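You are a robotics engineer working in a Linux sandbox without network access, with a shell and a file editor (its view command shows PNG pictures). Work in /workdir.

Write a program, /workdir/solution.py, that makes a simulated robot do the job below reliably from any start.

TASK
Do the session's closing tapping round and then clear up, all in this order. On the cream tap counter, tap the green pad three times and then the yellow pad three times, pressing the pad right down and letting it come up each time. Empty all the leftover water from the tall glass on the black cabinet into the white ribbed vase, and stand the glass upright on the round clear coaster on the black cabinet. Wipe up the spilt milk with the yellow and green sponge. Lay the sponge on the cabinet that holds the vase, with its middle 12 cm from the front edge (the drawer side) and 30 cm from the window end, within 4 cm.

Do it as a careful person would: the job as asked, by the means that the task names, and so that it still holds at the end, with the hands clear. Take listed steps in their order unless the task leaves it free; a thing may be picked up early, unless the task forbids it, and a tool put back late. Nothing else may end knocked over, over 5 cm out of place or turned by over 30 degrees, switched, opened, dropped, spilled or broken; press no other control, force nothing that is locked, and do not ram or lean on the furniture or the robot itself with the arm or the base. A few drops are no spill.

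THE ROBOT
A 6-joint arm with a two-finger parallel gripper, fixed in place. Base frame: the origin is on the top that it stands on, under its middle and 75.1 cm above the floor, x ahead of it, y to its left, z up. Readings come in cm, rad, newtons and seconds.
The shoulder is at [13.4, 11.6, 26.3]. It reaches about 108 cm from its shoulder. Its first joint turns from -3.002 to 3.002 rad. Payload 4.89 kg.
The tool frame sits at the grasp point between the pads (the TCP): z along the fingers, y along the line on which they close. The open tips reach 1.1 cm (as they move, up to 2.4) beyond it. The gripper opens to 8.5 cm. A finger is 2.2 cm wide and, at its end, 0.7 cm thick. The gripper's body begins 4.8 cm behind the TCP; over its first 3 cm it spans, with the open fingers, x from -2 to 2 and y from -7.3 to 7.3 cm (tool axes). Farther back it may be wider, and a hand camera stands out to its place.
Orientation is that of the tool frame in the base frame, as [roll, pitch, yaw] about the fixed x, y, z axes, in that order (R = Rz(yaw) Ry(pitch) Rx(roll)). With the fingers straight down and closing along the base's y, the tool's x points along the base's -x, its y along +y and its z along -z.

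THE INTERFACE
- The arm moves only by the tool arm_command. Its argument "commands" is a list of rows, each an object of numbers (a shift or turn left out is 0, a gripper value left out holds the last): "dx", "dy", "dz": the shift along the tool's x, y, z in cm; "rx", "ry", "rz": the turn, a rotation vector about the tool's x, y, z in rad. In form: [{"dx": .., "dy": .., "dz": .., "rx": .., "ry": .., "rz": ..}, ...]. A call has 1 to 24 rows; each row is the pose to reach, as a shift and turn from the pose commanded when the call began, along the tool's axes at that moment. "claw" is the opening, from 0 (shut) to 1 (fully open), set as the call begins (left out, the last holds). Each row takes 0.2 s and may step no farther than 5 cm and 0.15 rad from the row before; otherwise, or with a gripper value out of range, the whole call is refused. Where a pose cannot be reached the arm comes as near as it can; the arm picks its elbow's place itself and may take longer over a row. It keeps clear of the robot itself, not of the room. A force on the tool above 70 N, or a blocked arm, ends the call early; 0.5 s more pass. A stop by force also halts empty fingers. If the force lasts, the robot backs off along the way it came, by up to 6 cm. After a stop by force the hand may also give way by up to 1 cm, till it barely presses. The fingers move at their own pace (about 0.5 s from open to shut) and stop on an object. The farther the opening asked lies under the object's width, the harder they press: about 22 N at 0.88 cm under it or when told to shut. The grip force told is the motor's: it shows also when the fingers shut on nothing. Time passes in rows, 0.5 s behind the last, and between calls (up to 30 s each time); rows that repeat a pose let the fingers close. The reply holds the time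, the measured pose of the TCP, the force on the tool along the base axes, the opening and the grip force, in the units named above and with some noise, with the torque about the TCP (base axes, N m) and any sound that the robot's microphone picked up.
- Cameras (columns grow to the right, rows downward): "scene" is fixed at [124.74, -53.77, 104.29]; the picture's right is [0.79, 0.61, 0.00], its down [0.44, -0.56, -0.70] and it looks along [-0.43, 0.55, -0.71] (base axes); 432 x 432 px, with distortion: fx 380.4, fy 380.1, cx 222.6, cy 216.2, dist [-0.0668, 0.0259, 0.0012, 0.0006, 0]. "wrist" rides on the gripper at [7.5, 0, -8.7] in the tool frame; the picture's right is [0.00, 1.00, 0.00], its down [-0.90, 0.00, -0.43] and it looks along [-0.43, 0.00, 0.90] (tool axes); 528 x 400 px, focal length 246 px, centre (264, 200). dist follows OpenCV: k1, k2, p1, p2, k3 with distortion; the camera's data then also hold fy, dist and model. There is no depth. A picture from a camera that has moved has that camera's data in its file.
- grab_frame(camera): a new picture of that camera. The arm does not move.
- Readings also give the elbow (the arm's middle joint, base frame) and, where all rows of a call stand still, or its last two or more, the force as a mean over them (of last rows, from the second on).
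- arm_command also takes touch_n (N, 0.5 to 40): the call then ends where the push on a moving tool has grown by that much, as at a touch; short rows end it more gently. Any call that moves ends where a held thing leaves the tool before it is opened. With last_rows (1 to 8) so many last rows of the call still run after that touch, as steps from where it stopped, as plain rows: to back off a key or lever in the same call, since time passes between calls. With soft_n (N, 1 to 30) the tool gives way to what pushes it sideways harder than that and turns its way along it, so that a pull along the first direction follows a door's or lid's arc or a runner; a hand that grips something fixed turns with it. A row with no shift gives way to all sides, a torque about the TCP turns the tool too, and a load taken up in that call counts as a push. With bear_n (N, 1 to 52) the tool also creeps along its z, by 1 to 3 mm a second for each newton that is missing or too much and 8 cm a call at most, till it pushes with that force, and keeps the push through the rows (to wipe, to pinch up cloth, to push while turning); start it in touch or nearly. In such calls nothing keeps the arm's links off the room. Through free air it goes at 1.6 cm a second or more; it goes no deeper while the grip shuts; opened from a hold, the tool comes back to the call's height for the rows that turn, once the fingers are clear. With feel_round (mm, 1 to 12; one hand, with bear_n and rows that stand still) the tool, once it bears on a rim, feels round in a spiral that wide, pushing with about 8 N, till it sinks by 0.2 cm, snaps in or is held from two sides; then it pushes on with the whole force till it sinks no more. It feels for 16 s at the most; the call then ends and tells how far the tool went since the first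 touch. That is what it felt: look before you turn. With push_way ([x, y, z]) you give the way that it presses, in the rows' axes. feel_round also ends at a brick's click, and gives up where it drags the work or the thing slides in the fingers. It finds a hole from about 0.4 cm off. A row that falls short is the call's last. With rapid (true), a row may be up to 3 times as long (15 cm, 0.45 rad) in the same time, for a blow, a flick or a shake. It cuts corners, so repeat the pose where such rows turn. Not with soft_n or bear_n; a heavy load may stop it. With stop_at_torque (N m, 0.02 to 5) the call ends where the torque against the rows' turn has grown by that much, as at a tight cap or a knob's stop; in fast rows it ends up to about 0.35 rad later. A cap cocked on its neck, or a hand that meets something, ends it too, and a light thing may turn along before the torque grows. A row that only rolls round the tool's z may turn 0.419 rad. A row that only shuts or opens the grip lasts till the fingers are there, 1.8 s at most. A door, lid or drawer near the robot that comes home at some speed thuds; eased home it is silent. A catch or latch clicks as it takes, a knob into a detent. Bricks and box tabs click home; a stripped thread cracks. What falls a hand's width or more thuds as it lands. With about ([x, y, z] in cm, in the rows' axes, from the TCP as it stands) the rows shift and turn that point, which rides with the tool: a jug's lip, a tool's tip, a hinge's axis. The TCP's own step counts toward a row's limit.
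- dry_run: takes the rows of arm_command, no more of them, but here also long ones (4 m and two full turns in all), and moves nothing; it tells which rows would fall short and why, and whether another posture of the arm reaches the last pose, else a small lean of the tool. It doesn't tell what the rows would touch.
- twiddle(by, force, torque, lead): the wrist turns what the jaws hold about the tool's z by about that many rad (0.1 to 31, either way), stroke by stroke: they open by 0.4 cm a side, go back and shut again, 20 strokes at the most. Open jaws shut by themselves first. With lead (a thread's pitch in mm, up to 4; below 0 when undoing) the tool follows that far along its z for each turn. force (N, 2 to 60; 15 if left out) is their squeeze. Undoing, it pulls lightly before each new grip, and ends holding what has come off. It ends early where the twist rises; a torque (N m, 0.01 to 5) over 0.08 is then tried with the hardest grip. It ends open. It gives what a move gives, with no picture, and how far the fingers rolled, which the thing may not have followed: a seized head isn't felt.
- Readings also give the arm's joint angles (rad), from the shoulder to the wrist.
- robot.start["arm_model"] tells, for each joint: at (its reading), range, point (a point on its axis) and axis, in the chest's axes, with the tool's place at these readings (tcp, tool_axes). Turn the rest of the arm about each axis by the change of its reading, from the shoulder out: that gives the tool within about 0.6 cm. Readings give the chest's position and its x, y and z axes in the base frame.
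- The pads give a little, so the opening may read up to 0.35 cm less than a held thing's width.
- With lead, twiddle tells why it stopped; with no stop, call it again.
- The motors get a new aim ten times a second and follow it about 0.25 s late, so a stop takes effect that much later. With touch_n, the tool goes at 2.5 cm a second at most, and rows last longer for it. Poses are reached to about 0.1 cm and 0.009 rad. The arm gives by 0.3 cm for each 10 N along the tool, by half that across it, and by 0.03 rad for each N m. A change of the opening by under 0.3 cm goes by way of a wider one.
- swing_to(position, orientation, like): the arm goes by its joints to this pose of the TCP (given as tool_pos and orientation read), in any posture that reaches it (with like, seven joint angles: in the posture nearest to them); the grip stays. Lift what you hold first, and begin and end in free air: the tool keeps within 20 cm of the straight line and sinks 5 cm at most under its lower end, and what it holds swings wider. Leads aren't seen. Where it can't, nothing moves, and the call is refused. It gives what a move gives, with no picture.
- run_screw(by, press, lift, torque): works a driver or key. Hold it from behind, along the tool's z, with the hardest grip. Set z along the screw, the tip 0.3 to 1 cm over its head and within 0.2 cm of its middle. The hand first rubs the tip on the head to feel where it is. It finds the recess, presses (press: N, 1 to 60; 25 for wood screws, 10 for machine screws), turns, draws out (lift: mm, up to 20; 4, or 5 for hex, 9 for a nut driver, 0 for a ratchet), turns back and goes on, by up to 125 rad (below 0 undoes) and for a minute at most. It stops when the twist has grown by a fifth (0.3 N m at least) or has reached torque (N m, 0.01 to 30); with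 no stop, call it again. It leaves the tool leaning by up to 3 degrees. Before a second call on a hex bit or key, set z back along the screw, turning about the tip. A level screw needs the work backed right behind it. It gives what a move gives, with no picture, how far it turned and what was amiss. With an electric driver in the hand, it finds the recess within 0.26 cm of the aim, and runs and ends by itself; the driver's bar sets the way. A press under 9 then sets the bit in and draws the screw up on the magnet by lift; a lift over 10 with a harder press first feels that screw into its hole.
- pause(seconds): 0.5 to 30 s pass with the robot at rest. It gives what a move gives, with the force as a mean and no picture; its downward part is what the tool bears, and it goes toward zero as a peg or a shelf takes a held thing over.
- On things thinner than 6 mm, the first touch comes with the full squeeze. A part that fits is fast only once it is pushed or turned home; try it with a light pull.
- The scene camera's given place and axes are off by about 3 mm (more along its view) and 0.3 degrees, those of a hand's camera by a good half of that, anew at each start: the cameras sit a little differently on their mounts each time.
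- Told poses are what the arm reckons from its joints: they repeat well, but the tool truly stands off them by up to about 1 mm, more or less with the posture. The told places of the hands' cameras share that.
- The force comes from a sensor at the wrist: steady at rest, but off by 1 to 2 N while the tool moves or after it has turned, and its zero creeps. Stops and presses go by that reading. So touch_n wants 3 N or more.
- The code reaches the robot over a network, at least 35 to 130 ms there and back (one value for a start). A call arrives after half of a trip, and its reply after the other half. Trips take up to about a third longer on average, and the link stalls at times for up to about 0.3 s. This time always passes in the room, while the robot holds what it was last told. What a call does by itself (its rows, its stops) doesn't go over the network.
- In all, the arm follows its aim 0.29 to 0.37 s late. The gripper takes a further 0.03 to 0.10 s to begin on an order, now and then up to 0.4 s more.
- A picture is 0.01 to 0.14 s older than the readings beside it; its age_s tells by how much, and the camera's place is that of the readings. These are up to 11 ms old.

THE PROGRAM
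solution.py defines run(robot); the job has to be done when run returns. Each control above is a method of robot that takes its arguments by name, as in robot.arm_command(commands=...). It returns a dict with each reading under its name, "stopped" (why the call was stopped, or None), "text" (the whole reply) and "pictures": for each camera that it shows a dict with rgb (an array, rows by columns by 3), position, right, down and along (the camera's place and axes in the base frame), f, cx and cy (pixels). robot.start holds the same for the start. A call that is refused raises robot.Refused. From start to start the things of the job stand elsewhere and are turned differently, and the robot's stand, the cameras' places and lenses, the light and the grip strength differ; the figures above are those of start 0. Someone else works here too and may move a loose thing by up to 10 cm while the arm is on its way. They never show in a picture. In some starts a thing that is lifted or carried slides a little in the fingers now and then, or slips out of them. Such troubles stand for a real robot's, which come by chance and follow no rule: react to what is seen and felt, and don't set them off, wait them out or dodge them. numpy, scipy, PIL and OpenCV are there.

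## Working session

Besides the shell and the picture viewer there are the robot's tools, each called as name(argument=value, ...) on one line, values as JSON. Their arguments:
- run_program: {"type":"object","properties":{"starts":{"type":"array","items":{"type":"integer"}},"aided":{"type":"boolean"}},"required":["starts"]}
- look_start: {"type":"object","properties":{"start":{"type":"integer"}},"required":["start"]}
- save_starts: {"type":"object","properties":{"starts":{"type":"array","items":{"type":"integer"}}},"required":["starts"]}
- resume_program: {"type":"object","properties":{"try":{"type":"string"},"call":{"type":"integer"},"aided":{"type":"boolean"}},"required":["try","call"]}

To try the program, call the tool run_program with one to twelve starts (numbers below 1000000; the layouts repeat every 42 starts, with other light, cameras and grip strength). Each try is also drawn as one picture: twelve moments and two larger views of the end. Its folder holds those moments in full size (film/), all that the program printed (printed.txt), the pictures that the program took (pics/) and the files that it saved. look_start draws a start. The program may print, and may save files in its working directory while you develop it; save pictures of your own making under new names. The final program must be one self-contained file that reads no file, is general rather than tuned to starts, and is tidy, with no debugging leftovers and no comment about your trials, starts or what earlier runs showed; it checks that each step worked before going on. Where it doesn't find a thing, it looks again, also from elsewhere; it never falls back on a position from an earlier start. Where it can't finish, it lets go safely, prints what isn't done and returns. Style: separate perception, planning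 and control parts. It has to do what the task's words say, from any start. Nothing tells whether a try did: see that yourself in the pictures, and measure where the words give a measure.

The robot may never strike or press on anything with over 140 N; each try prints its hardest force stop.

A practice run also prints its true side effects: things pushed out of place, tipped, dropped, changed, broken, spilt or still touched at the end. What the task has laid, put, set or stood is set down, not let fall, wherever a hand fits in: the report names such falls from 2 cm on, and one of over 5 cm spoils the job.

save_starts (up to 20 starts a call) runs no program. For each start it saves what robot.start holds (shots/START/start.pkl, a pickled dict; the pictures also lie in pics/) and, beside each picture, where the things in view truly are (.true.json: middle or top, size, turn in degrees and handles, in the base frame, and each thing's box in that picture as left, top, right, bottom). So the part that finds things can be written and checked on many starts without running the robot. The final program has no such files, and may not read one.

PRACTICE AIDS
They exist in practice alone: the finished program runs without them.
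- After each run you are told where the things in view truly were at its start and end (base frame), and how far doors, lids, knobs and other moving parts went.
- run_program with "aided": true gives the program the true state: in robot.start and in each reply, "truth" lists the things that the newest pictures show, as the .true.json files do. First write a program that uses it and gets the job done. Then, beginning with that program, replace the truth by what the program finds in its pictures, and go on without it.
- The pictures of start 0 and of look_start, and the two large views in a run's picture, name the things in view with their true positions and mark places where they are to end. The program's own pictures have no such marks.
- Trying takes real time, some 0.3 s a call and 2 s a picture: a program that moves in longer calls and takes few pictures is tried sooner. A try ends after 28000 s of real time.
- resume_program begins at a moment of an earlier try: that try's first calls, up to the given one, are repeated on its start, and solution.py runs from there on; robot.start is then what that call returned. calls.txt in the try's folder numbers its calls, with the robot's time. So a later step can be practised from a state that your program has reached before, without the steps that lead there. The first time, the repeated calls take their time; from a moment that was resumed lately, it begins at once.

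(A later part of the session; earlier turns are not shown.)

View /workdir/tmp/b.png

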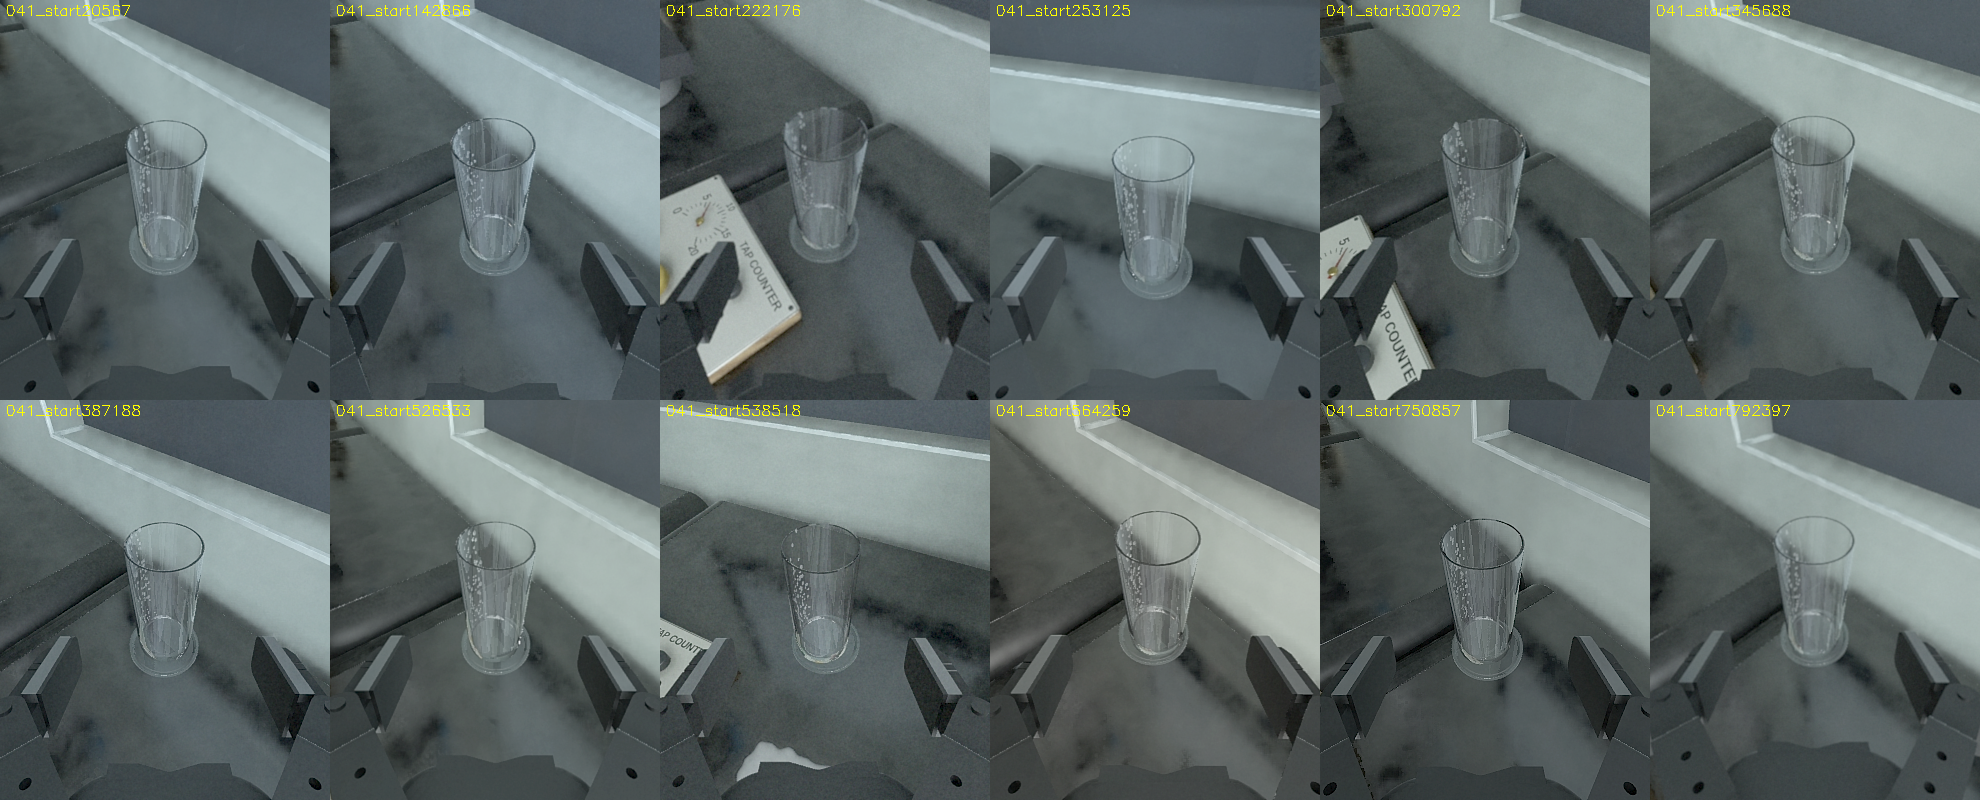

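View /workdir/tmp/a.png

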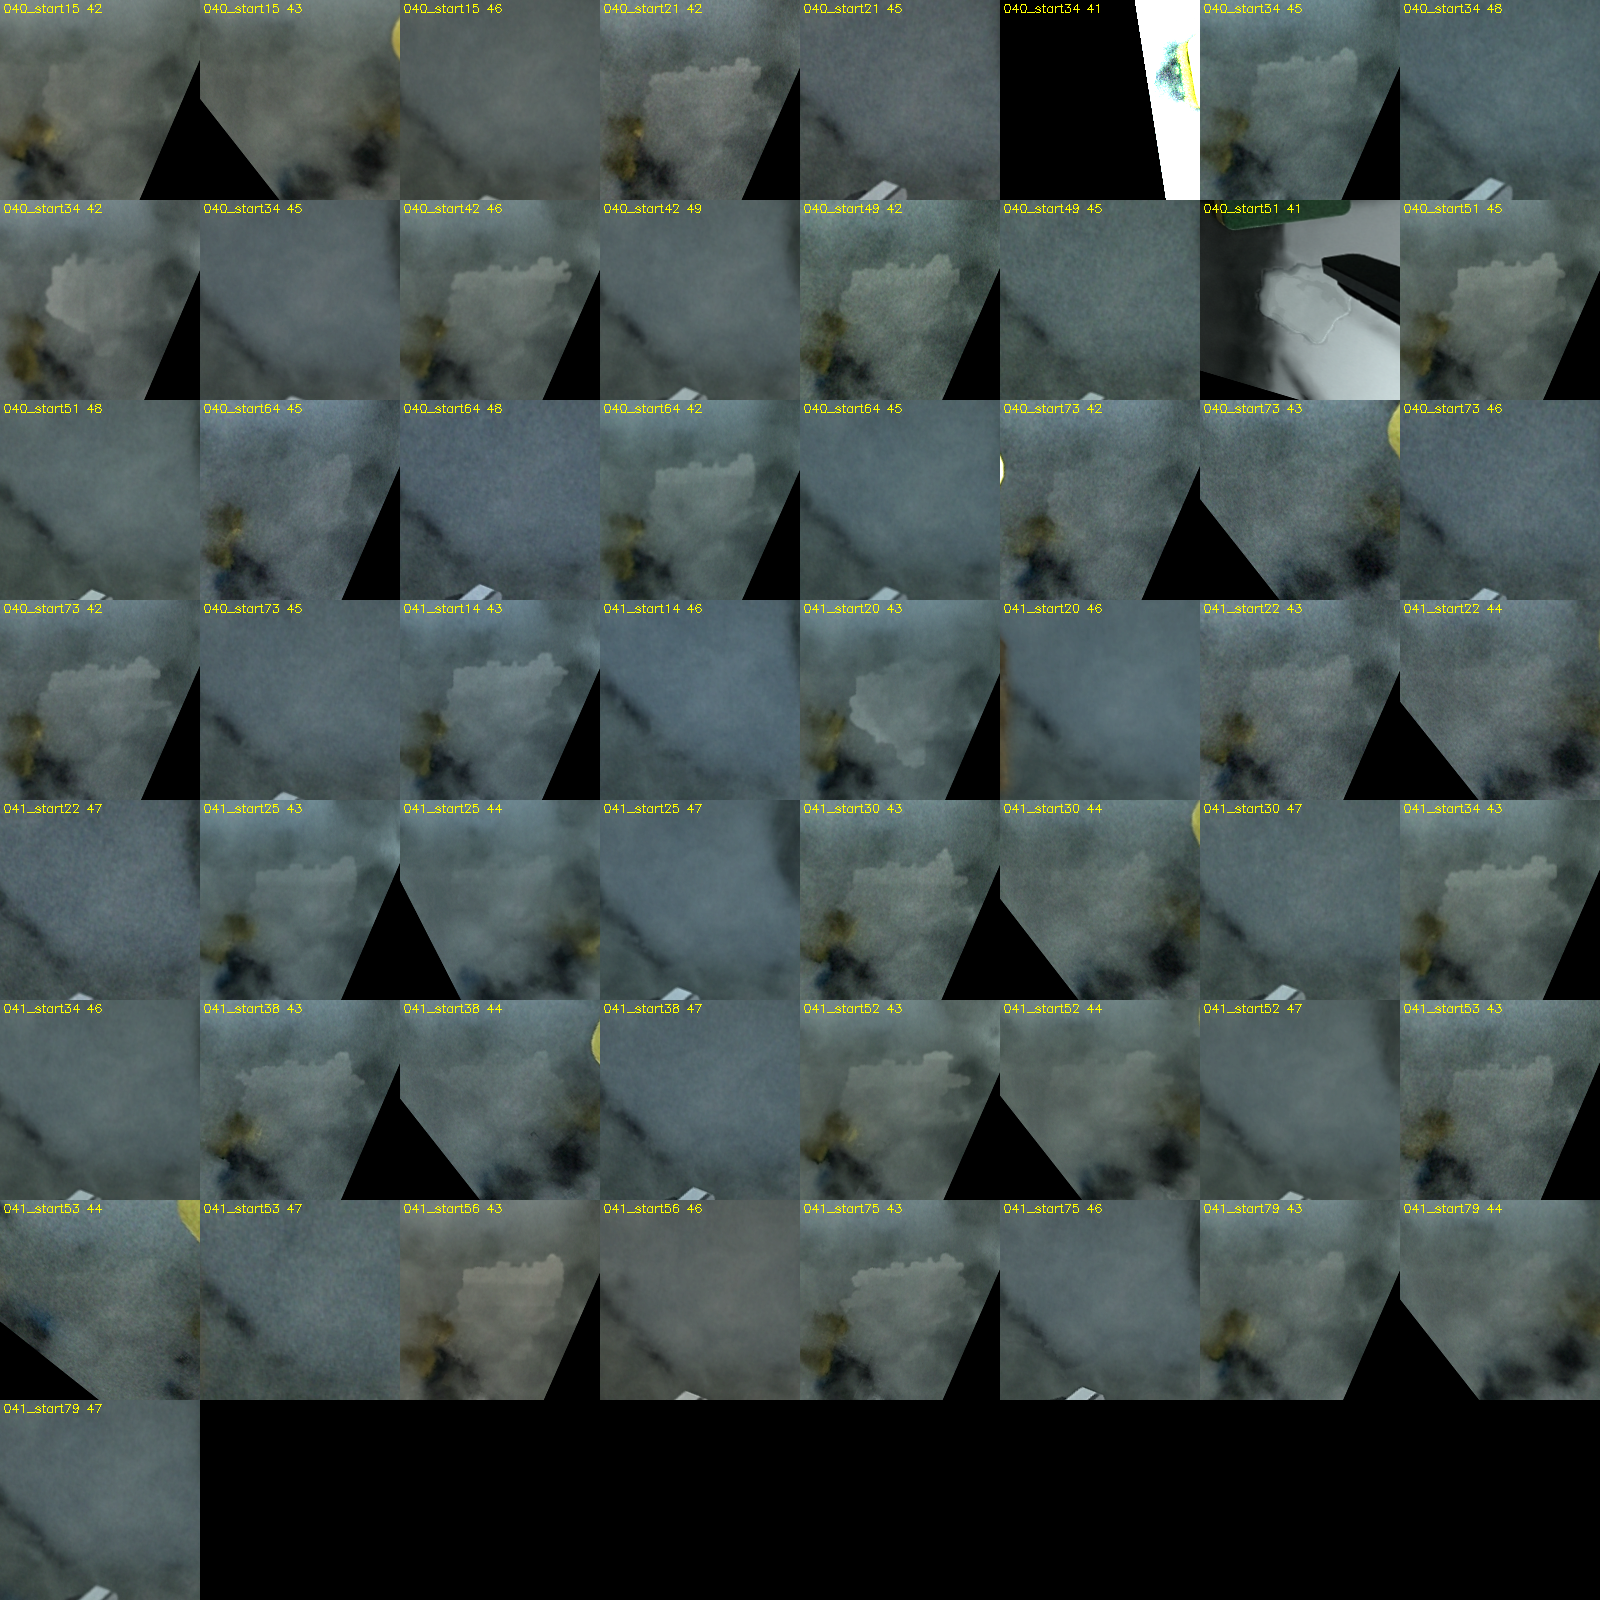

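```bash
cd /workdir; cat build.sh; ./build.sh; wc -l solution.py; awk 'length>120' solution.py | wc -l; sed -n 1,420p solution.py
```

```text
#!/bin/bash
cd /workdir; cat src/p0_head.py src/p1_see.py src/p2_plan.py src/p3_control.py src/p4_job.py > final.py
if [ "$1" = dev ]; then cat final.py exp/wrap.py > solution.py; else cp final.py solution.py; fi
python3 -m py_compile solution.py && wc -l final.py
1575 final.py
1575 solution.py
0
"""Closing round at the black cabinet: tap the counter, empty the glass into the vase,
stand it on the coaster, wipe up the milk and lay the sponge in its place.

Lengths are in cm, angles in rad, forces in N. Poses are 4 x 4 matrices in the base frame;
the geometry helpers work on whole stacks of them at once.

Parts: shapes, geometry, perception, planning, control, the job.
"""
import copy
import itertools
from dataclasses import dataclass, field

import cv2
import numpy as np
from scipy import ndimage
from scipy.sparse.csgraph import dijkstra
from scipy.spatial import KDTree
from scipy.spatial.transform import Rotation

# ======================================================================================
# Shapes of the things and of the furniture
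# ======================================================================================

COUNTER_HALF, COUNTER_TOP, PAD_TOP = np.array([11.0, 7.5]), 3.6, 4.9
PAD_PLACES = {"green": (-7.0, -4.0), "yellow": (0.0, -4.0), "red": (7.0, -4.0)}
DIAL_PLACE, DIAL_STEP = (-4.6, 2.8, 0.0), np.radians(12.15)

GLASS_RADIUS, GLASS_BORE, GLASS_HEIGHT = 3.42, 3.2, 15.8
COASTER_RADIUS, COASTER_HEIGHT, COASTER_FLOOR = 4.55, 0.85, 0.5
VASE_HEIGHT, VASE_MOUTH = 27.2, 4.8
BELLY_MIDDLE, BELLY_HALF = np.array([0.0, 0.0, 15.0]), np.array([10.75, 10.75, 14.0])
SPONGE_HALF, SPONGE_HEIGHT = np.array([4.7, 3.1]), 3.1

# Boxes as half sides and height, round things as a convex (radius, height) outline.
BOXES = {"counter": (COUNTER_HALF, PAD_TOP), "sponge": (SPONGE_HALF, SPONGE_HEIGHT)}
OUTLINES = {name: np.array(outline, float) for name, outline in {
    "vase": [[0, 0], [4.8, 0], [7.6, 4], [9.7, 8.5], [11.0, 13], [11.3, 17], [10.5, 21], [8.5, 24.5],
             [5.8, 27.3], [0, 27.3]],
    "glass": [[0, 0], [GLASS_RADIUS, 0], [GLASS_RADIUS, GLASS_HEIGHT], [0, GLASS_HEIGHT]],
    "coaster": [[0, 0], [COASTER_RADIUS, 0], [COASTER_RADIUS, COASTER_HEIGHT], [0, COASTER_HEIGHT]]}.items()}

# The cabinet's frame has its origin at the front corner on the window end:
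# x runs along the front edge towards the window, y towards the wall.
CABINET_LENGTH, CABINET_DEPTH, CABINET_ROUNDING = 92.0, 53.4, 5.0
CABINET_MIDDLE = np.array([-CABINET_LENGTH / 2, CABINET_DEPTH / 2, 0.0])
PICTURE_CASE = (np.array([-101.0, 47.3, 18.2]), np.array([-13.0, 70.0, 300.0]))

TAPS = 3
SPONGE_GOAL = np.array([-30.0, 12.0, 0.0])


@dataclass
class Layout:
    """Where everything was last seen. What is in the hand or not yet found is missing from `things`."""
    cabinet: np.ndarray = None
    things: dict = field(default_factory=dict)
    milk: np.ndarray = None
    surveyed: bool = False


class Setback(Exception):
    """A step went wrong in a way that another attempt may mend."""


class Unfinished(Exception):
    """A step of the job cannot be done."""


# ======================================================================================
# Geometry
# ======================================================================================

X, Y, Z = np.eye(3)


def dot(a, b):
    return (a * b).sum(-1)


def norm(v):
    return np.linalg.norm(v, axis=-1)


def unit(v):
    return v / norm(v)[..., None]


def heading(angle):
    angle = np.asarray(angle, float)
    return np.stack([np.cos(angle), np.sin(angle), np.zeros_like(angle)], -1)


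def bearing(v):
    return np.arctan2(v[..., 1], v[..., 0])


def wrap(angle, period=2 * np.pi):
    return (angle + period / 2) % period - period / 2


def flat(point):
    return point * [1.0, 1.0, 0.0]


def shift(v):
    v = np.asarray(v, float)
    pose = np.tile(np.eye(4), v.shape[:-1] + (1, 1))
    pose[..., :3, 3] = v
    return pose


def turn(axis, angle):
    """Turn about the x (0), y (1) or z (2) axis."""
    angle = np.asarray(angle, float)
    pose = np.tile(np.eye(4), angle.shape + (1, 1))
    i, j = (axis + 1) % 3, (axis + 2) % 3
    pose[..., i, i] = pose[..., j, j] = np.cos(angle)
    pose[..., j, i] = np.sin(angle)
    pose[..., i, j] = -np.sin(angle)
    return pose


def stance(point, yaw):
    """Pose of something upright."""
    return shift(point) @ turn(2, yaw)


def pointing(azimuth, pitch, roll=0.0):
    """Tool axes with the fingers `pitch` below the level; roll 0 has the camera underneath."""
    return turn(2, azimuth) @ turn(1, np.pi / 2 + np.asarray(pitch)) @ turn(2, roll)


def origin(pose):
    return pose[..., :3, 3]


def yaw_of(pose):
    return bearing(pose[..., :3, 0])


def inverse(pose):
    return np.linalg.inv(pose)


def placed(pose, points):
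    """Points given in the pose's frame, in the frame outside it."""
    points = np.asarray(points, float)
    if points.ndim == 1:
        return pose[..., :3, :3] @ points + origin(pose)
    return points @ np.swapaxes(pose[..., :3, :3], -1, -2) + origin(pose)[..., None, :]


def turn_between(a, b):
    """Rotation vector from pose a to pose b, in a's axes."""
    return Rotation.from_matrix(np.swapaxes(a[..., :3, :3], -1, -2) @ b[..., :3, :3]).as_rotvec()


def blend(a, b, share):
    """Poses on the straight way from a to b."""
    share = np.asarray(share, float)[..., None]
    pose = shift(origin(a) + share * (origin(b) - origin(a)))
    pose[..., :3, :3] = a[:3, :3] @ Rotation.from_rotvec(share * turn_between(a, b)).as_matrix()
    return pose


def ring(radius, height, count):
    return radius * heading(np.arange(count) * 2 * np.pi / count) + height * Z


def grid(*values):
    """Every combination of the values, as one flat array for each of them."""
    return [axis.ravel() for axis in np.meshgrid(*values, indexing="ij")]


def span(reach, step):
    return step * np.arange(-round(reach / step), round(reach / step) + 1)


def apart(a, b):
    """Distance and angle between two poses."""
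    return norm(origin(a) - origin(b)), norm(turn_between(a, b))


# ======================================================================================
# Perception
# ======================================================================================

class Picture:
    """A camera's picture as maps to match against, and the part of it that the robot leaves free."""

    def __init__(self, data):
        self.eye = np.array(data["position"])
        self.axes = np.array([data["right"], data["down"], data["along"]], np.float32)
        self.focus = np.array([data["f"], data.get("fy", data["f"])], np.float32)
        self.centre = np.array([data["cx"], data["cy"]], np.float32)
        self.distortion = data.get("dist")
        red, green, blue = np.moveaxis(np.log(data["rgb"].astype(np.float32) + 10), -1, 0)
        light = (red + green + blue) / 3
        self.maps = {("light", 0): light, ("edge", 0): self.edge_map(light), ("green", 0): green - red,
                     ("red", 0): red - green, ("yellow", 0): (red + green) / 2 - blue}
        self.free = np.zeros(light.shape, np.uint8)
        self.free[2:-2, 2:-2] = 1

    @staticmethod
    def edge_map(light):
        """Doubled direction of the slope, of length near 1 on any line that stands out of the grain."""
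        smooth = cv2.GaussianBlur(light, (0, 0), 0.8)
        slope = cv2.Sobel(smooth, -1, 1, 0) + 1j * cv2.Sobel(smooth, -1, 0, 1)
        doubled = slope ** 2 / (np.abs(slope) ** 2 + (2.0 * np.median(np.abs(slope))) ** 2)
        return np.dstack([doubled.real, doubled.imag]).astype(np.float32)

    def project(self, points):
        """Pixels (column, row) of points in the base frame; what is out of the lens's field lies far off."""
        local = (points - self.eye).astype(np.float32) @ self.axes.T
        depth = np.maximum(local[..., 2], 1e-3)
        x, y = local[..., 0] / depth, local[..., 1] / depth
        if self.distortion is not None:
            k1, k2, p1, p2, k3 = map(float, self.distortion)
            square = np.minimum(x * x + y * y, 1.5)
            gain = 1 + square * (k1 + square * (k2 + square * k3))
            x, y = (x * gain + 2 * p1 * x * y + p2 * (square + 2 * x * x),
                    y * gain + 2 * p2 * x * y + p1 * (square + 2 * y * y))
        return np.clip(np.stack([x, y], -1) * self.focus + self.centre, -5000, 5000)

    def read(self, name, pixels, blur=0.0):
        """A map at these pixels (a two-dimensional array of them), blurred by about so many pixels."""
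        level = 0 if blur < 0.5 else 2 ** (round(2 * np.log2(blur)) / 2)
        if (name, level) not in self.maps:
            self.maps[name, level] = cv2.GaussianBlur(self.maps[name, 0], (0, 0), level)
        return cv2.remap(self.maps[name, level], pixels, None, cv2.INTER_LINEAR, borderMode=cv2.BORDER_REPLICATE)

    def shows(self, pixels):
        return cv2.remap(self.free, pixels, None, cv2.INTER_NEAREST)

    def without(self, bodies):
        """The picture with these bodies, each a cloud of points, blanked out."""
        picture = copy.copy(self)
        picture.free = self.free.copy()
        for body in bodies:
            ahead = body[(body - self.eye) @ self.axes[2] > 1.0]
            if len(ahead) > 2:
                cv2.fillConvexPoly(picture.free, cv2.convexHull(self.project(ahead).astype(np.int32)), 0)
        return picture

    def without_fingers(self, gap):
        """The hand camera's picture with the fingers and the palm blanked out."""
        rows, columns = np.indices(self.free.shape)
        aside, down = np.abs(columns - self.centre[0]) / self.focus[0], (rows - self.centre[1]) / self.focus[1]
        between, beside = (aside < 0.038 * gap) & (down < 0.64), (aside > 0.25 + 0.05 * gap) & (down < 0.33)
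        picture = copy.copy(self)
        picture.free = self.free & ((down < 0.12) | between | beside)
        return picture


@dataclass
class Probes:
    """Pairs of points on a thing. In the map "edge" a line should run from a to b;
    in any other map a should exceed b by `contrast`."""
    name: str
    a: np.ndarray
    b: np.ndarray
    weight: float = 1.0
    contrast: float = 1.0

    def match(self, picture, poses, blur):
        """For each pose, the agreement (up to `weight`) and how much of that weight was in view."""
        a, b = picture.project(placed(poses, self.a)), picture.project(placed(poses, self.b))
        shown = picture.shows(a) & picture.shows(b)
        if self.name == "edge":
            (x, y), slope = np.moveaxis(b - a, -1, 0), picture.read("edge", (a + b) / 2, blur)
            agreement = ((y * y - x * x) * slope[..., 0] - 2 * x * y * slope[..., 1]) / (x * x + y * y + 1e-6)
        else:
            step = picture.read(self.name, a, blur) - picture.read(self.name, b, blur)
            agreement = np.clip(step / self.contrast, -1, 1)
        return self.weight * np.array([(agreement * shown).mean(-1), shown.mean(-1)])


def lines(points, weight=1.0):
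    return Probes("edge", points[..., :-1, :], points[..., 1:, :], weight)


def circle(radius, height, count=32):
    return ring(radius, height, count)[np.arange(count + 1) % count]


def rectangle(half, height, count=6):
    corners = np.c_[np.array([[1, 1], [-1, 1], [-1, -1], [1, -1], [1, 1]]) * half, np.full(5, height)]
    sides = [np.linspace(a, b, count, endpoint=False) for a, b in itertools.pairwise(corners)]
    return np.vstack(sides + [corners[:1]])


# Each template gives the probes of a thing for a camera at `eye` in the thing's own frame.

def counter_template(eye):
    pads = [Probes(name, np.r_[place, 0] + ring(1.3, PAD_TOP, 6), np.r_[place, 0] + ring(2.9, 4.2, 6), 0.22, contrast)
            for (name, place), contrast in zip(PAD_PLACES.items(), (0.3, 0.6, 0.55))]
    return pads + [lines(rectangle(COUNTER_HALF - 0.3, COUNTER_TOP), 0.34)]


def needle_template(eye):
    needle = np.linspace([0.9, 0, 3.9], [2.3, 0, 3.9], 6)
    return [Probes("red", needle, needle + side * Y, 0.3, 0.6) for side in (-0.5, 0.5)] + [
        Probes("yellow", ring(0.3, 4.0, 8), ring(0.8, 4.0, 8), 0.4, 0.7)]


def sponge_template(eye):
    borders = [Probes("green", *(rectangle(SPONGE_HALF + side * width, SPONGE_HEIGHT, 4)[1:] for side in (-1, 1)),
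                      weight, 0.35) for width, weight in ((0.6, 0.5), (0.2, 0.25))]
    return borders + [lines(rectangle(SPONGE_HALF, SPONGE_HEIGHT, 4), 0.25)]


def belly_outline(eye, swell):
    """The lower part of the outline of the vase's belly, taken as a spheroid and enlarged by `swell`."""
    seen_from = (eye - BELLY_MIDDLE)[..., None, :] / BELLY_HALF
    far, towards = np.maximum(norm(seen_from), 1.1)[..., None], unit(seen_from)
    side, angles = unit(np.cross(Z, towards)), np.linspace(0.3, -np.pi - 0.3, 21)[:, None]
    outward = np.cos(angles) * side + np.sin(angles) * np.cross(towards, side)
    return BELLY_MIDDLE + swell * BELLY_HALF * (towards / far + np.sqrt(1 - far ** -2) * outward)


def mouth_template(eye):
    lip, hole = (ring(VASE_MOUTH + width, VASE_HEIGHT, 24) for width in (0.5, -0.8))
    return [lines(circle(VASE_MOUTH, VASE_HEIGHT), 0.4), Probes("light", lip, hole, 0.6, 0.6)]


def vase_template(eye):
    return mouth_template(eye) + [lines(belly_outline(eye, 1.0), 0.2),
                                  Probes("light", belly_outline(eye, 0.94), belly_outline(eye, 1.06), 0.3, 0.5)]


def glass_sides(eye, lowest, weight):
    graze = np.arccos(np.minimum(GLASS_RADIUS / norm(eye[..., :2]), 1))
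    heights = np.linspace(lowest, GLASS_HEIGHT - 0.7, 11)[:, None] * Z
    return [lines(GLASS_RADIUS * heading(bearing(eye) + side * graze)[..., None, :] + heights, weight / 2)
            for side in (-1, 1)]


def glass_template(eye):
    return [lines(circle((GLASS_RADIUS + GLASS_BORE) / 2, GLASS_HEIGHT), 0.56)] + glass_sides(eye, 2.5, 0.44)


def held_glass_template(eye):
    """From so near, the rim shows as a band with two borders."""
    rim = [lines(circle(radius, GLASS_HEIGHT, 48), 0.4) for radius in (GLASS_BORE, GLASS_RADIUS)]
    return rim + glass_sides(eye, 7.0, 0.2)


def coaster_template(eye):
    return [lines(circle(COASTER_RADIUS, 0.6), 0.65),
            Probes("light", ring(COASTER_RADIUS - 0.6, 0.6, 24), ring(COASTER_RADIUS + 0.8, 0.6, 24), 0.35, 0.15)]


def cabinet_corner_template(eye):
    """The dark top against the lighter wall behind it and the window beside it."""
    back = np.linspace([-4, CABINET_DEPTH, 0], [-CABINET_LENGTH, CABINET_DEPTH, 0], 12)
    end = np.linspace([0, 2, 0], [0, CABINET_DEPTH - 4, 0], 8)
    return [Probes("light", edge + 3 * outward, edge - depth * outward, 0.25, 0.8)
            for edge, outward in ((back, Y), (end, X)) for depth in (4, 12)]


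def cabinet_template(eye):
    """The front and back edges, and the outline of the rounded window end."""
    lean = np.arctan2(-eye[..., :1], eye[..., 2:])
    brow = CABINET_ROUNDING * ((np.cos(lean) - 1) * X + (np.sin(lean) - 1) * Z)
    end = brow[..., None, :] + np.linspace(1, CABINET_DEPTH - 4, 17)[:, None] * Y
    along = np.linspace(-6, 6 - CABINET_LENGTH, 25)[:, None] * X
    return [lines(along, 0.4), lines(along + CABINET_DEPTH * Y, 0.2), lines(end, 0.2),
            Probes("light", end + 0.8 * X, end - 0.8 * X, 0.2, 0.5)]


def match(template, pictures, poses, grain):
    """How much speaks for each pose, the agreement of what is in view (up to 1), and how much that is.
    Details finer than `grain` cm are blurred away."""
    total = np.zeros((2, len(poses)))
    for picture in pictures:
        offset = picture.eye - origin(poses)
        eye = (offset[:, None] @ poses[:, :3, :3])[:, 0]
        blur = max(0.7, 0.6 * grain * picture.focus[0] / np.median(norm(offset)))
        total += sum(probes.match(picture, poses, blur) for probes in template(eye))
    return total[0] / np.sqrt(total[1] + 0.2), total[0] / (total[1] + 0.05), total[1]


@dataclass
class Fit:
    pose: np.ndarray
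    support: float
    agreement: float
    shown: float


def fit(template, pictures, pose_of, axes, grain, keep=4, rounds=3):
    """The pose that suits the pictures best. `axes` hold the values to try for each argument of
    `pose_of`; the best few places on that grid are then refined."""
    values = np.array(grid(*axes)).T
    support = np.concatenate([match(template, pictures, pose_of(*part.T), grain)[0]
                              for part in np.array_split(values, len(values) // 6000 + 1)])
    field = support.reshape([len(axis) for axis in axes])
    peaks = np.flatnonzero(field == ndimage.maximum_filter(field, 3))
    best = values[peaks[np.argsort(-support[peaks])[:keep]]]
    steps = np.array(grid(*[[-2, -1, 0, 1, 2] if len(axes) < 4 else [-1, 0, 1]] * len(axes))).T
    steps = steps * [axis[1] - axis[0] for axis in axes]
    for scale in 0.5 ** np.arange(1, rounds + 1):
        values = best[:, None] + scale * steps
        found = np.array(match(template, pictures, pose_of(*values.reshape(-1, len(axes)).T), scale * grain))
        found = found.reshape(3, len(best), -1)
        index = np.arange(len(best)), found[0].argmax(1)
        best, scores = values[index], found[:, index[0], index[1]]
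    winner = scores[0].argmax()
    return Fit(pose_of(*best[winner]), *scores[:, winner])


def sliding(frame, about=np.zeros(3)):
    """`pose_of` for something upright that is shifted from this frame and turned about a point of it."""
    return lambda x, y, yaw=0.0: frame @ stance(about + np.stack([x, y, 0 * x], -1), yaw) @ shift(-about)


def body(name, pose, more=0.6):
    """A cloud of points round a thing."""
    if name in BOXES:
        half, top = BOXES[name]
```

```bash
cd /workdir; sed -n 420,830p solution.py
```

```text
        half, top = BOXES[name]
        return placed(pose, np.vstack([rectangle(half + more, height, 1) for height in (-1.0, top)]))
    return placed(pose, np.vstack([ring(radius + more, height, 16) for radius, height in OUTLINES[name]]))


@dataclass
class Kind:
    """How a thing is searched for: on what grid (cm), how far turned, and the support that proves it."""
    template: object
    grain: float
    turns: float
    proof: float


KINDS = {"vase": Kind(vase_template, 1.0, 0.0, 0.66), "counter": Kind(counter_template, 2.0, np.pi, 0.52),
         "sponge": Kind(sponge_template, 1.5, np.pi / 2, 0.55), "glass": Kind(glass_template, 0.6, 0.0, 0.48),
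         "coaster": Kind(coaster_template, 0.6, 0.0, 0.48)}
# For pouring, the vase is measured by its mouth alone.
CLOSE_KINDS = {**KINDS, "vase": Kind(mouth_template, 1.0, 0.0, 0.55)}


class Sight:
    """Finds the things in pictures and keeps the layout up to date."""

    MOVED_AT_MOST, NEAR = 13.0, 65.0
    CELL = 0.4

    def __init__(self, layout):
        self.layout = layout

    def uncluttered(self, pictures, sought=None):
        """The pictures with all known things blanked out that could hide or mimic the sought one."""
        bodies = [body(name, pose) for name, pose in self.layout.things.items() if name not in (sought, "coaster")]
        if sought == "coaster" and self.layout.milk is not None:
            bodies.append((self.layout.milk[:, None] + ring(0.8, 0.0, 6)).reshape(-1, 3))
        return [picture.without(bodies) for picture in pictures]

    def search(self, name, pictures, frame, reach, kinds=KINDS):
        kind = kinds[name]
        axes = [span(side, kind.grain) for side in reach] + ([span(kind.turns, 0.3)] if kind.turns else [])
        return fit(kind.template, self.uncluttered(pictures, name), sliding(frame), axes, kind.grain, 8, 4)

    def find(self, name, pictures):
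        """Look for a thing anywhere on the cabinet, or ahead of the robot while that is unknown.
        Where pictures from near by show it, they give its exact place."""
        if self.layout.cabinet is None:
            found = self.search(name, pictures, shift(70 * X), (60, 100))
        else:
            found = self.search(name, pictures, self.layout.cabinet @ shift(CABINET_MIDDLE), (43, 24))
        if found.support > KINDS[name].proof * max(1.0, found.shown) ** 0.25:
            near = [picture for picture in pictures if norm(picture.eye - origin(found.pose)) < self.NEAR]
            closer = self.search(name, near, found.pose, (3, 3)) if near else found
            self.layout.things[name] = (closer if closer.support > 0.7 * KINDS[name].proof else found).pose

    def track(self, name, picture):
        """Measure a thing from near by. Tells whether it was seen; less proof will do where it was expected."""
        last = self.layout.things[name]
        found = self.search(name, [picture], last, [self.MOVED_AT_MOST] * 2, CLOSE_KINDS)
        seen = found.support > CLOSE_KINDS[name].proof * (0.7 if apart(found.pose, last)[0] < 1.5 else 1.0)
        if seen:
            self.layout.things[name] = found.pose
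        return seen

    def notice_moves(self, picture):
        """Update those things that a picture from afar plainly shows in a new place."""
        for name, last in list(self.layout.things.items()):
            here = self.search(name, [picture], last, (1.5, 1.5))
            if here.shown > 0.6 and here.agreement < 0.6 * KINDS[name].proof:
                there = self.search(name, [picture], last, [self.MOVED_AT_MOST] * 2)
                if there.support > KINDS[name].proof:
                    self.layout.things[name] = there.pose

    # ---- the cabinet ----

    def find_cabinet(self, scene):
        """Place the cabinet roughly by its far corner."""
        found = fit(cabinet_corner_template, self.uncluttered([scene]),
                    lambda yaw, x, y: turn(2, yaw) @ shift(x[..., None] * X + y[..., None] * Y),
                    [span(1.5, 0.05), np.arange(80.0, 170.0, 3.0), np.arange(-50.0, 10.0, 3.0)], 3.0, 6, 2)
        if found.agreement > 0.7:
            self.layout.cabinet = found.pose

    def measure_cabinet(self, pictures):
        found = fit(cabinet_template, self.uncluttered(pictures), sliding(self.layout.cabinet, CABINET_MIDDLE),
                    [span(6, 1), span(5, 1), span(0.12, 0.015)], 1.0)
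        self.layout.cabinet = found.pose if found.agreement > 0.35 else None

    # ---- the counter's dial ----

    def needle(self, picture):
        """The needle's direction on the counter, or None where it can't be read."""
        dial = self.layout.things["counter"] @ shift(DIAL_PLACE)
        found = fit(needle_template, [picture], sliding(dial), [span(0.8, 0.2)] * 2 + [span(np.pi, 0.1)], 0.2)
        return yaw_of(inverse(dial) @ found.pose) if found.support > 0.5 else None

    # ---- the glass in the hand ----

    @staticmethod
    def gripped_glass(picture, expected):
        """The pose that the glass seems to have while it still stands between the fingers, or None."""
        found = fit(held_glass_template, [picture], lambda x, y, z: expected @ shift(np.stack([x, y, z], -1)),
                    [span(1.5, 0.25), span(0.75, 0.25), span(1.0, 0.25)], 0.25, 4, 4)
        return found.pose if found.support > 0.35 else None

    @staticmethod
    def slipped_glass(picture, expected, height):
        """The same after it may have slid or tipped between the pads, which hold it at this height."""
        def pose_of(x, z, tip=0.0):
            return expected @ shift(height * Z) @ turn(1, tip) @ shift(x[..., None] * X + (z - height)[..., None] * Z)

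        slides = [span(0.75, 0.25), np.arange(-3.5, 1.1, 0.25)]
        slid, tipped = (fit(held_glass_template, [picture], pose_of, axes, 0.25, 4, 4)
                        for axes in (slides, slides + [span(0.3, 0.04)]))
        found = tipped if tipped.support > slid.support + 0.1 else slid
        return found.pose if found.support > 0.35 else None

    # ---- the sponge ----

    def sponge_clings(self, picture, lift):
        """Whether the sponge has come up with the open hand, which has risen from it by `lift`."""
        lying = self.layout.things["sponge"]
        found = fit(sponge_template, [picture], lambda x, y, z, yaw: lying @ stance(np.stack([x, y, z], -1), yaw),
                    [span(3.0, 1.0), span(3.0, 1.0), np.linspace(0, lift, 5), span(0.45, 0.15)], 1.0)
        return found.support > 0.35 and found.pose[2, 3] > lift / 2

    # ---- the milk ----

    def whiteness(self, pictures):
        """Cells of the cabinet's top, and how much lighter than their surroundings most views show them."""
        x, y = np.meshgrid(np.arange(6 - CABINET_LENGTH, -6, self.CELL), np.arange(2, CABINET_DEPTH - 2, self.CELL))
        cells = placed(self.layout.cabinet, np.stack([x, y, 0 * x], -1))
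        window, layers = int(15 / self.CELL), []
        for picture in self.uncluttered(pictures):
            pixels = picture.project(cells)
            light = np.ma.masked_where(picture.shows(pixels) == 0, picture.read("light", pixels, 1.0))
            if light.count():
                ground = ndimage.grey_opening(light.filled(light.max()), window)
                layers.append(light - np.maximum(ground, np.ma.median(light)))
        return cells, np.ma.median(np.ma.array(layers), 0) if layers else np.ma.masked_all(x.shape)

    @staticmethod
    def border(patch):
        return ndimage.binary_dilation(patch, iterations=5) & ~ndimage.binary_dilation(patch, iterations=2)

    def find_milk(self, pictures):
        """The spill is the light patch that stands out most sharply from its border."""
        cells, white = self.whiteness(pictures)
        labels, count = ndimage.label(ndimage.binary_opening(white.filled(0) > 0.45, iterations=2))
        sharpest = 0.4
        for patch in (labels == label for label in range(1, count + 1)):
            step = np.median(white.filled(0)[patch]) - np.percentile(white.filled(0.6)[self.border(patch)], 70)
            if patch.sum() * self.CELL ** 2 > 8 and step > sharpest:
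                sharpest, self.layout.milk = step, cells[patch]

    def milk_left(self, pictures):
        """Cells at or beside the spill that still look milky, or None where it isn't all in view."""
        cells, white = self.whiteness(pictures)
        near = KDTree(self.layout.milk).query(cells)[0] < 2.0
        if white[near].count() < 0.95 * near.sum():
            return None
        clean = np.median(white[ndimage.binary_dilation(near, iterations=6)].compressed())
        return cells[near & (white.filled(0) > clean + 0.45)]


# ======================================================================================
# Planning
# ======================================================================================

class Kinematics:
    """Closed-form model of the arm in the posture that it starts in (elbow up)."""

    def __init__(self, start):
        model = start["arm_model"]
        used = [0, 1, 3, 4, 5, 6]
        points = np.array(model["point"])[used]
        self.low, self.high = np.array(model["range"])[used].T
        self.shoulder = np.array(start["chest position"]) + points[0]
        across = np.array(model["axis"][1])
        self.upper = norm(np.cross(points[2] - points[1], across))
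        self.fore = norm(np.cross(points[3] - points[2], across))
        self.offset = dot(points[4] - points[0], across)
        fingers = np.array(model["tool_axes"])[:, 2]
        self.knuckle = norm(np.cross(np.array(model["tcp"]) - points[4], fingers))
        self.hand = dot(np.array(model["tcp"]) - points[4], fingers)

    def solve(self, pose):
        """Joint angles, and the slack (about cm) to the arm's limits: below 0 it is out of reach."""
        side, fingers = pose[..., :3, 0], pose[..., :3, 2]
        wrist = origin(pose) - self.hand * fingers - self.shoulder
        radius = norm(wrist[..., :2])
        swing = bearing(wrist) - np.arcsin(np.minimum(1.0, self.offset / radius))
        out, across = heading(swing), heading(swing + np.pi / 2)
        lean = np.arctan2(-fingers[..., 2], dot(fingers, out))
        knuckle = np.sin(lean)[..., None] * out + np.cos(lean)[..., None] * Z
        end = wrist - self.knuckle * knuckle
        ahead, up = dot(end, out), end[..., 2]
        span = np.hypot(ahead, up)
        bend = (span ** 2 - self.upper ** 2 - self.fore ** 2) / (2 * self.upper * self.fore)
        elbow = np.arccos(np.clip(bend, -1, 1))
        lift = np.arctan2(ahead, up) - np.arctan2(self.fore * np.sin(elbow),
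                                                  self.upper + self.fore * np.cos(elbow))
        middle = (self.low[3] + self.high[3]) / 2
        joints = np.stack([swing, lift, elbow, middle + wrap(lift + elbow + np.pi / 2 - lean - middle),
                           np.arccos(np.clip(dot(fingers, across), -1, 1)),
                           np.arctan2(dot(side, np.cross(knuckle, fingers)), -dot(side, knuckle))], -1)
        slack = np.minimum.reduce([20 * np.minimum(joints - self.low + [0, 0, 1, 0, 0, 0],
                                                   self.high - joints).min(-1),
                                   3 * (self.upper + self.fore - span),
                                   20 * (np.sin(joints[..., 4]) - 0.15), radius - self.offset - 2])
        return joints, slack

    def links(self, joints):
        """Elbow, forearm's end and wrist, and the directions across the arm, of the knuckle and fingers."""
        out, across = heading(joints[..., 0]), heading(joints[..., 0] + np.pi / 2)

        def leaning(angle):
            return np.sin(angle)[..., None] * out + np.cos(angle)[..., None] * Z

        fore = joints[..., 1] + joints[..., 2]
        lean = fore - joints[..., 3] + np.pi / 2
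        elbow = self.shoulder + self.upper * leaning(joints[..., 1])
        end = elbow + self.fore * leaning(fore)
        knuckle = leaning(lean)
        fingers = np.cos(joints[..., 4:5]) * across + np.sin(joints[..., 4:5]) * leaning(lean + np.pi / 2)
        return elbow, end, end + self.offset * across + self.knuckle * knuckle, across, knuckle, fingers

    def pose(self, joints):
        _, _, wrist, _, knuckle, fingers = self.links(joints)
        side = -np.cos(joints[..., 5:]) * knuckle + np.sin(joints[..., 5:]) * np.cross(knuckle, fingers)
        pose = shift(wrist + self.hand * fingers)
        pose[..., :3, :3] = np.stack([side, np.cross(fingers, side), fingers], -1)
        return pose

    def spheres(self, joints):
        """Centres and radii of spheres that cover the upper arm, the forearm and the wrist."""
        elbow, end, wrist, across, knuckle, fingers = self.links(joints)
        upper = [(self.shoulder + share * (elbow - self.shoulder) + 14 * across, 5.6)
                 for share in np.arange(0, 1, 0.2)] + [(elbow + reach * across, 6.5) for reach in (12, 17.8)]
        fore = [(elbow + across, 6.0)] + [(elbow + share * (end - elbow) + across, 4.4)
                                          for share in np.arange(0.2, 0.9, 0.2)]
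        housing = [(end - across, 6.0), (end + 6 * across, 5.5), (wrist - 11.5 * knuckle, 5.2),
                   (wrist - 5 * knuckle, 4.4), (wrist - 1.5 * fingers, 4.9)]
        return [(np.stack([centre for centre, _ in group], -2), np.array([radius for _, radius in group]))
                for group in (upper, fore, housing)]


# Spheres (x, y, z, radius) in the tool frame.
HAND = np.array([[0, 0, -20, 4.4], [0, 0, -16, 4.3], [0, 0, -12, 4.2], [0, 0, -9, 3.9],
                 [-4.3, 0, -9.7, 2.9], [8.2, 0, -10, 2.6], [5, 0, -11.5, 1.5]]
                + [[0, side * y, z, radius] for side in (1, -1)
                   for y, z, radius in ((4.9, -6.3, 2.4), (4.9, -3.2, 1.8))])
FINGERTIPS = np.array([[0, 4.3, 0, 1.4], [0, -4.3, 0, 1.4]])
# The same for what is held, in its own frame.
LOADS = {"glass": np.vstack([[[0, 0, z, GLASS_RADIUS] for z in (3.4, 6.4, 9.4, 12.4)]]
                            + [np.c_[ring(GLASS_RADIUS, z, 12), np.zeros(12)] for z in (0, GLASS_HEIGHT)]),
         "sponge": np.array([[x, y, 1.6, 1.8] for x in (-3, 0, 3) for y in (-1.6, 1.6)])}
# The robot's stand, and the column that carries its shoulder.
STAND = (np.array([-25.0, -26.0, 0.0]), np.array([16.0, 15.0, 10.5]))
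COLUMN = np.array([[0, 0], [7.0, 0], [7.0, 33.0], [0, 33.0]])

# How much nearer than measured the wall may be.
WALL_DOUBT = 0.6

CAMERA_PLACE, CAMERA_TILT = np.array([7.5, 0.0, -8.7]), np.radians(25.5)
SHUT_TIP, SPONGE_GRIP_HEIGHT = 2.4, 2.8

# Height and pitch (degrees) of the grips on the glass, and how much each is liked.
GLASS_GRIPS = ((9.5, 24, 1.0), (9.5, 18, 0.8), (10.5, 24, 0.6), (10.5, 18, 0.4), (11.5, 24, 0.2), (12.0, 30, 0.0))
# Ways of the hand to a standing glass, and of the glass to its place: from above, or in under the picture.
REACH_IN = np.array([[-12, 0, 8], [-7, 0, 1], [-5.5, 0, 0], [0, 0, 0]])
CARRY_IN = np.array([[[-21, 0, 7.5], [-16, 0, 7.0], [-10, 0, 7.0], [-4, 0, 5.0], [0, 0, 3.0]],
                     [[-21, 0, 7.5], [-14, 0, 4.0], [-10, 0, 3.5], [-6, 0, 1.7], [0, 0, 1.7]]])


def box_distance(points, low, high):
    beyond = np.maximum(low - points, points - high)
    return norm(np.maximum(beyond, 0)) + np.minimum(beyond.max(-1), 0)


def round_distance(points, outline):
    """Distance to a round, convex body on the z axis with this (radius, height) outline."""
    section = np.stack([norm(points[..., :2]), points[..., 2]], -1)
    normals = unit(np.diff(outline, axis=0)[:, ::-1] * [1, -1])
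    return (section @ normals.T - dot(normals, outline[:-1])).max(-1)


def carried(name, grip):
    """A held thing's spheres in the tool frame; `grip` is the tool's pose in the thing's frame."""
    return np.c_[placed(inverse(grip), LOADS[name][:, :3]), LOADS[name][:, 3]]


def densely(corners):
    """A polyline with two more points on each of its legs."""
    return np.vstack([np.linspace(a, b, 3, endpoint=False) for a, b in itertools.pairwise(corners)] + [corners[-1:]])


class Planner:
    """Chooses grips, viewpoints and ways that keep the arm clear of the room."""

    SIDES = np.radians(np.arange(-30.0, 146.0, 5.0))

    def __init__(self, kinematics, layout):
        self.arm, self.layout = kinematics, layout
        self.random = np.random.default_rng(0)

    def place_of(self, name):
        return origin(self.layout.things[name])

    # ---- clearance ----

    def robot_bodies(self, pose):
        """Clouds of points round the arm and the hand, to blank them out of a picture."""
        hand = np.vstack([HAND, FINGERTIPS])
        groups = self.arm.spheres(self.arm.solve(pose)[0]) + [(placed(pose, hand[:, :3]), hand[:, 3])]
        ball = unit(np.array([corner for corner in itertools.product((-1.0, 0.0, 1.0), repeat=3) if any(corner)]))
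        return [centre + (radius + 0.8) * ball for group in groups for centre, radius in zip(*group)]

    def distance(self, points, ignore=()):
        """Distance of points to the walls and to the things, the cabinet's top left aside."""
        local = placed(inverse(self.layout.cabinet), points)
        walls = np.minimum(CABINET_DEPTH - local[..., 1], box_distance(local, *PICTURE_CASE)) - WALL_DOUBT
        found = [walls, 1.0 - local[..., 0], box_distance(points, *STAND),
                 round_distance(points - flat(self.arm.shoulder), COLUMN)]
        if not self.layout.surveyed:
            height = GLASS_HEIGHT if "vase" in self.layout.things else VASE_HEIGHT
            found.append(box_distance(local, -CABINET_LENGTH * X, CABINET_DEPTH * Y + height * Z))
        for name, pose in self.layout.things.items():
            if name not in ignore:
                inside = placed(inverse(pose), points)
                if name in BOXES:
                    half, top = BOXES[name]
                    found.append(box_distance(inside, np.r_[-half, -9], np.r_[half, top]))
                else:
                    found.append(round_distance(inside, OUTLINES[name]))
        return np.minimum.reduce(found)

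    def margin(self, pose, load=None, ignore=(), low=False):
        """Least room (cm) that the arm, the hand and its load have in each pose.

        `load` holds spheres in the tool frame; it is kept over the cabinet in case it should slip. The hand
        may come near the things in `ignore`, and with `low` the fingers and the load may come down to the top.
        """
        joints, slack = self.arm.solve(pose)
        (upper, upper_r), (fore, fore_r), (housing, housing_r) = self.arm.spheres(joints)
        tips = FINGERTIPS if load is None else np.vstack([FINGERTIPS, load])
        hand, hand_r = placed(pose, np.vstack([HAND, tips])[:, :3]), np.r_[HAND[:, 3], tips[:, 3]]
        links, links_r = np.concatenate([upper[..., 1:, :], fore, housing], -2), np.r_[upper_r[1:], fore_r, housing_r]
        grounded = len(HAND) if low else len(hand_r)

        def between(a, a_r, b, b_r):
            return (norm(a[..., :, None, :] - b[..., None, :, :]) - a_r[:, None] - b_r).min((-1, -2))

        inboard = placed(inverse(self.layout.cabinet), origin(pose)[..., None, :])[..., 0, 1]
        return np.minimum.reduce([
            slack if load is None else np.minimum(slack, inboard / 2 - 1),
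            (np.minimum(self.distance(links), links[..., 2]) - links_r).min(-1),
            (self.distance(hand, ignore) - hand_r).min(-1),
            (hand[..., :grounded, 2] - hand_r[:grounded]).min(-1),
            between(housing, housing_r, upper, upper_r) + 2.0,
            between(hand, hand_r, upper, upper_r),
            between(hand[..., 2:, :], hand_r[2:], fore, fore_r) + 1.0])

    def path_margin(self, poses, *args, **kwargs):
        """Least margin along ways (first axis); a jump of the joints spoils a way."""
        jump = np.abs(np.diff(self.arm.solve(poses)[0], axis=0)).max((0, -1)) > 1.2
        return self.margin(poses, *args, **kwargs).min(0) - 100 * jump

    # ---- ways ----

    def connect(self, start, goal, pose_of, weights, spread, load, ignore=(), low=False):
        """Poses from start to goal, by a lazily checked roadmap in the space that pose_of maps."""
        def margin(values):
            return self.margin(pose_of(values), load, ignore, low)

        def between(a, b):
            return np.linspace(a, b, int(norm((b - a) * weights) / 1.5) + 3)

        ends = np.array([start, goal])
        end_margin = margin(ends)
        for wanted in (3.0, 1.5, 0.5):
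            def clear(values):
                near_ends = end_margin - 0.4 + 0.15 * np.maximum(norm((values[:, None] - ends) * weights) - 4, 0)
                return margin(values) >= np.minimum(wanted, near_ends.min(1))

            share = np.clip(self.random.uniform(-0.4, 1.4, (500, 1)), 0, 1)
            scatter = self.random.normal(size=(500, len(start))) * self.random.uniform(0.1, 1.3, (500, 1))
            samples = start + share * (goal - start) + scatter * spread
            nodes = np.vstack([ends, samples[clear(samples)][:150]])
            cost = norm((nodes[:, None] - nodes) * weights) + 6.0
            checked = set()
            for _ in range(250):
                length, before = dijkstra(cost, indices=1, return_predecessors=True)
                if length[0] > 1e5:
                    break
                chain = [0]
                while chain[-1] != 1:
                    chain.append(before[chain[-1]])
                edges = list(zip(chain, chain[1:]))
                for a, b in edges:
                    if (a, b) not in checked and not clear(between(nodes[a], nodes[b])).all():
                        cost[a, b] = cost[b, a] = 1e6
                        break
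                    checked.add((a, b))
                else:
                    return [pose_of(between(nodes[a], nodes[b])) for a, b in edges]
        raise Setback("there is no clear way for the arm")

    def free_way(self, start, goal, load=None):
        """Legs of a way on which the hand may turn as it likes."""
        return self.connect(self.arm.solve(start)[0], self.arm.solve(goal)[0], self.arm.pose,
                            np.array([60, 60, 45, 25, 25, 10]), np.array([0.3, 0.3, 0.3, 0.4, 0.4, 0.4]), load)
```

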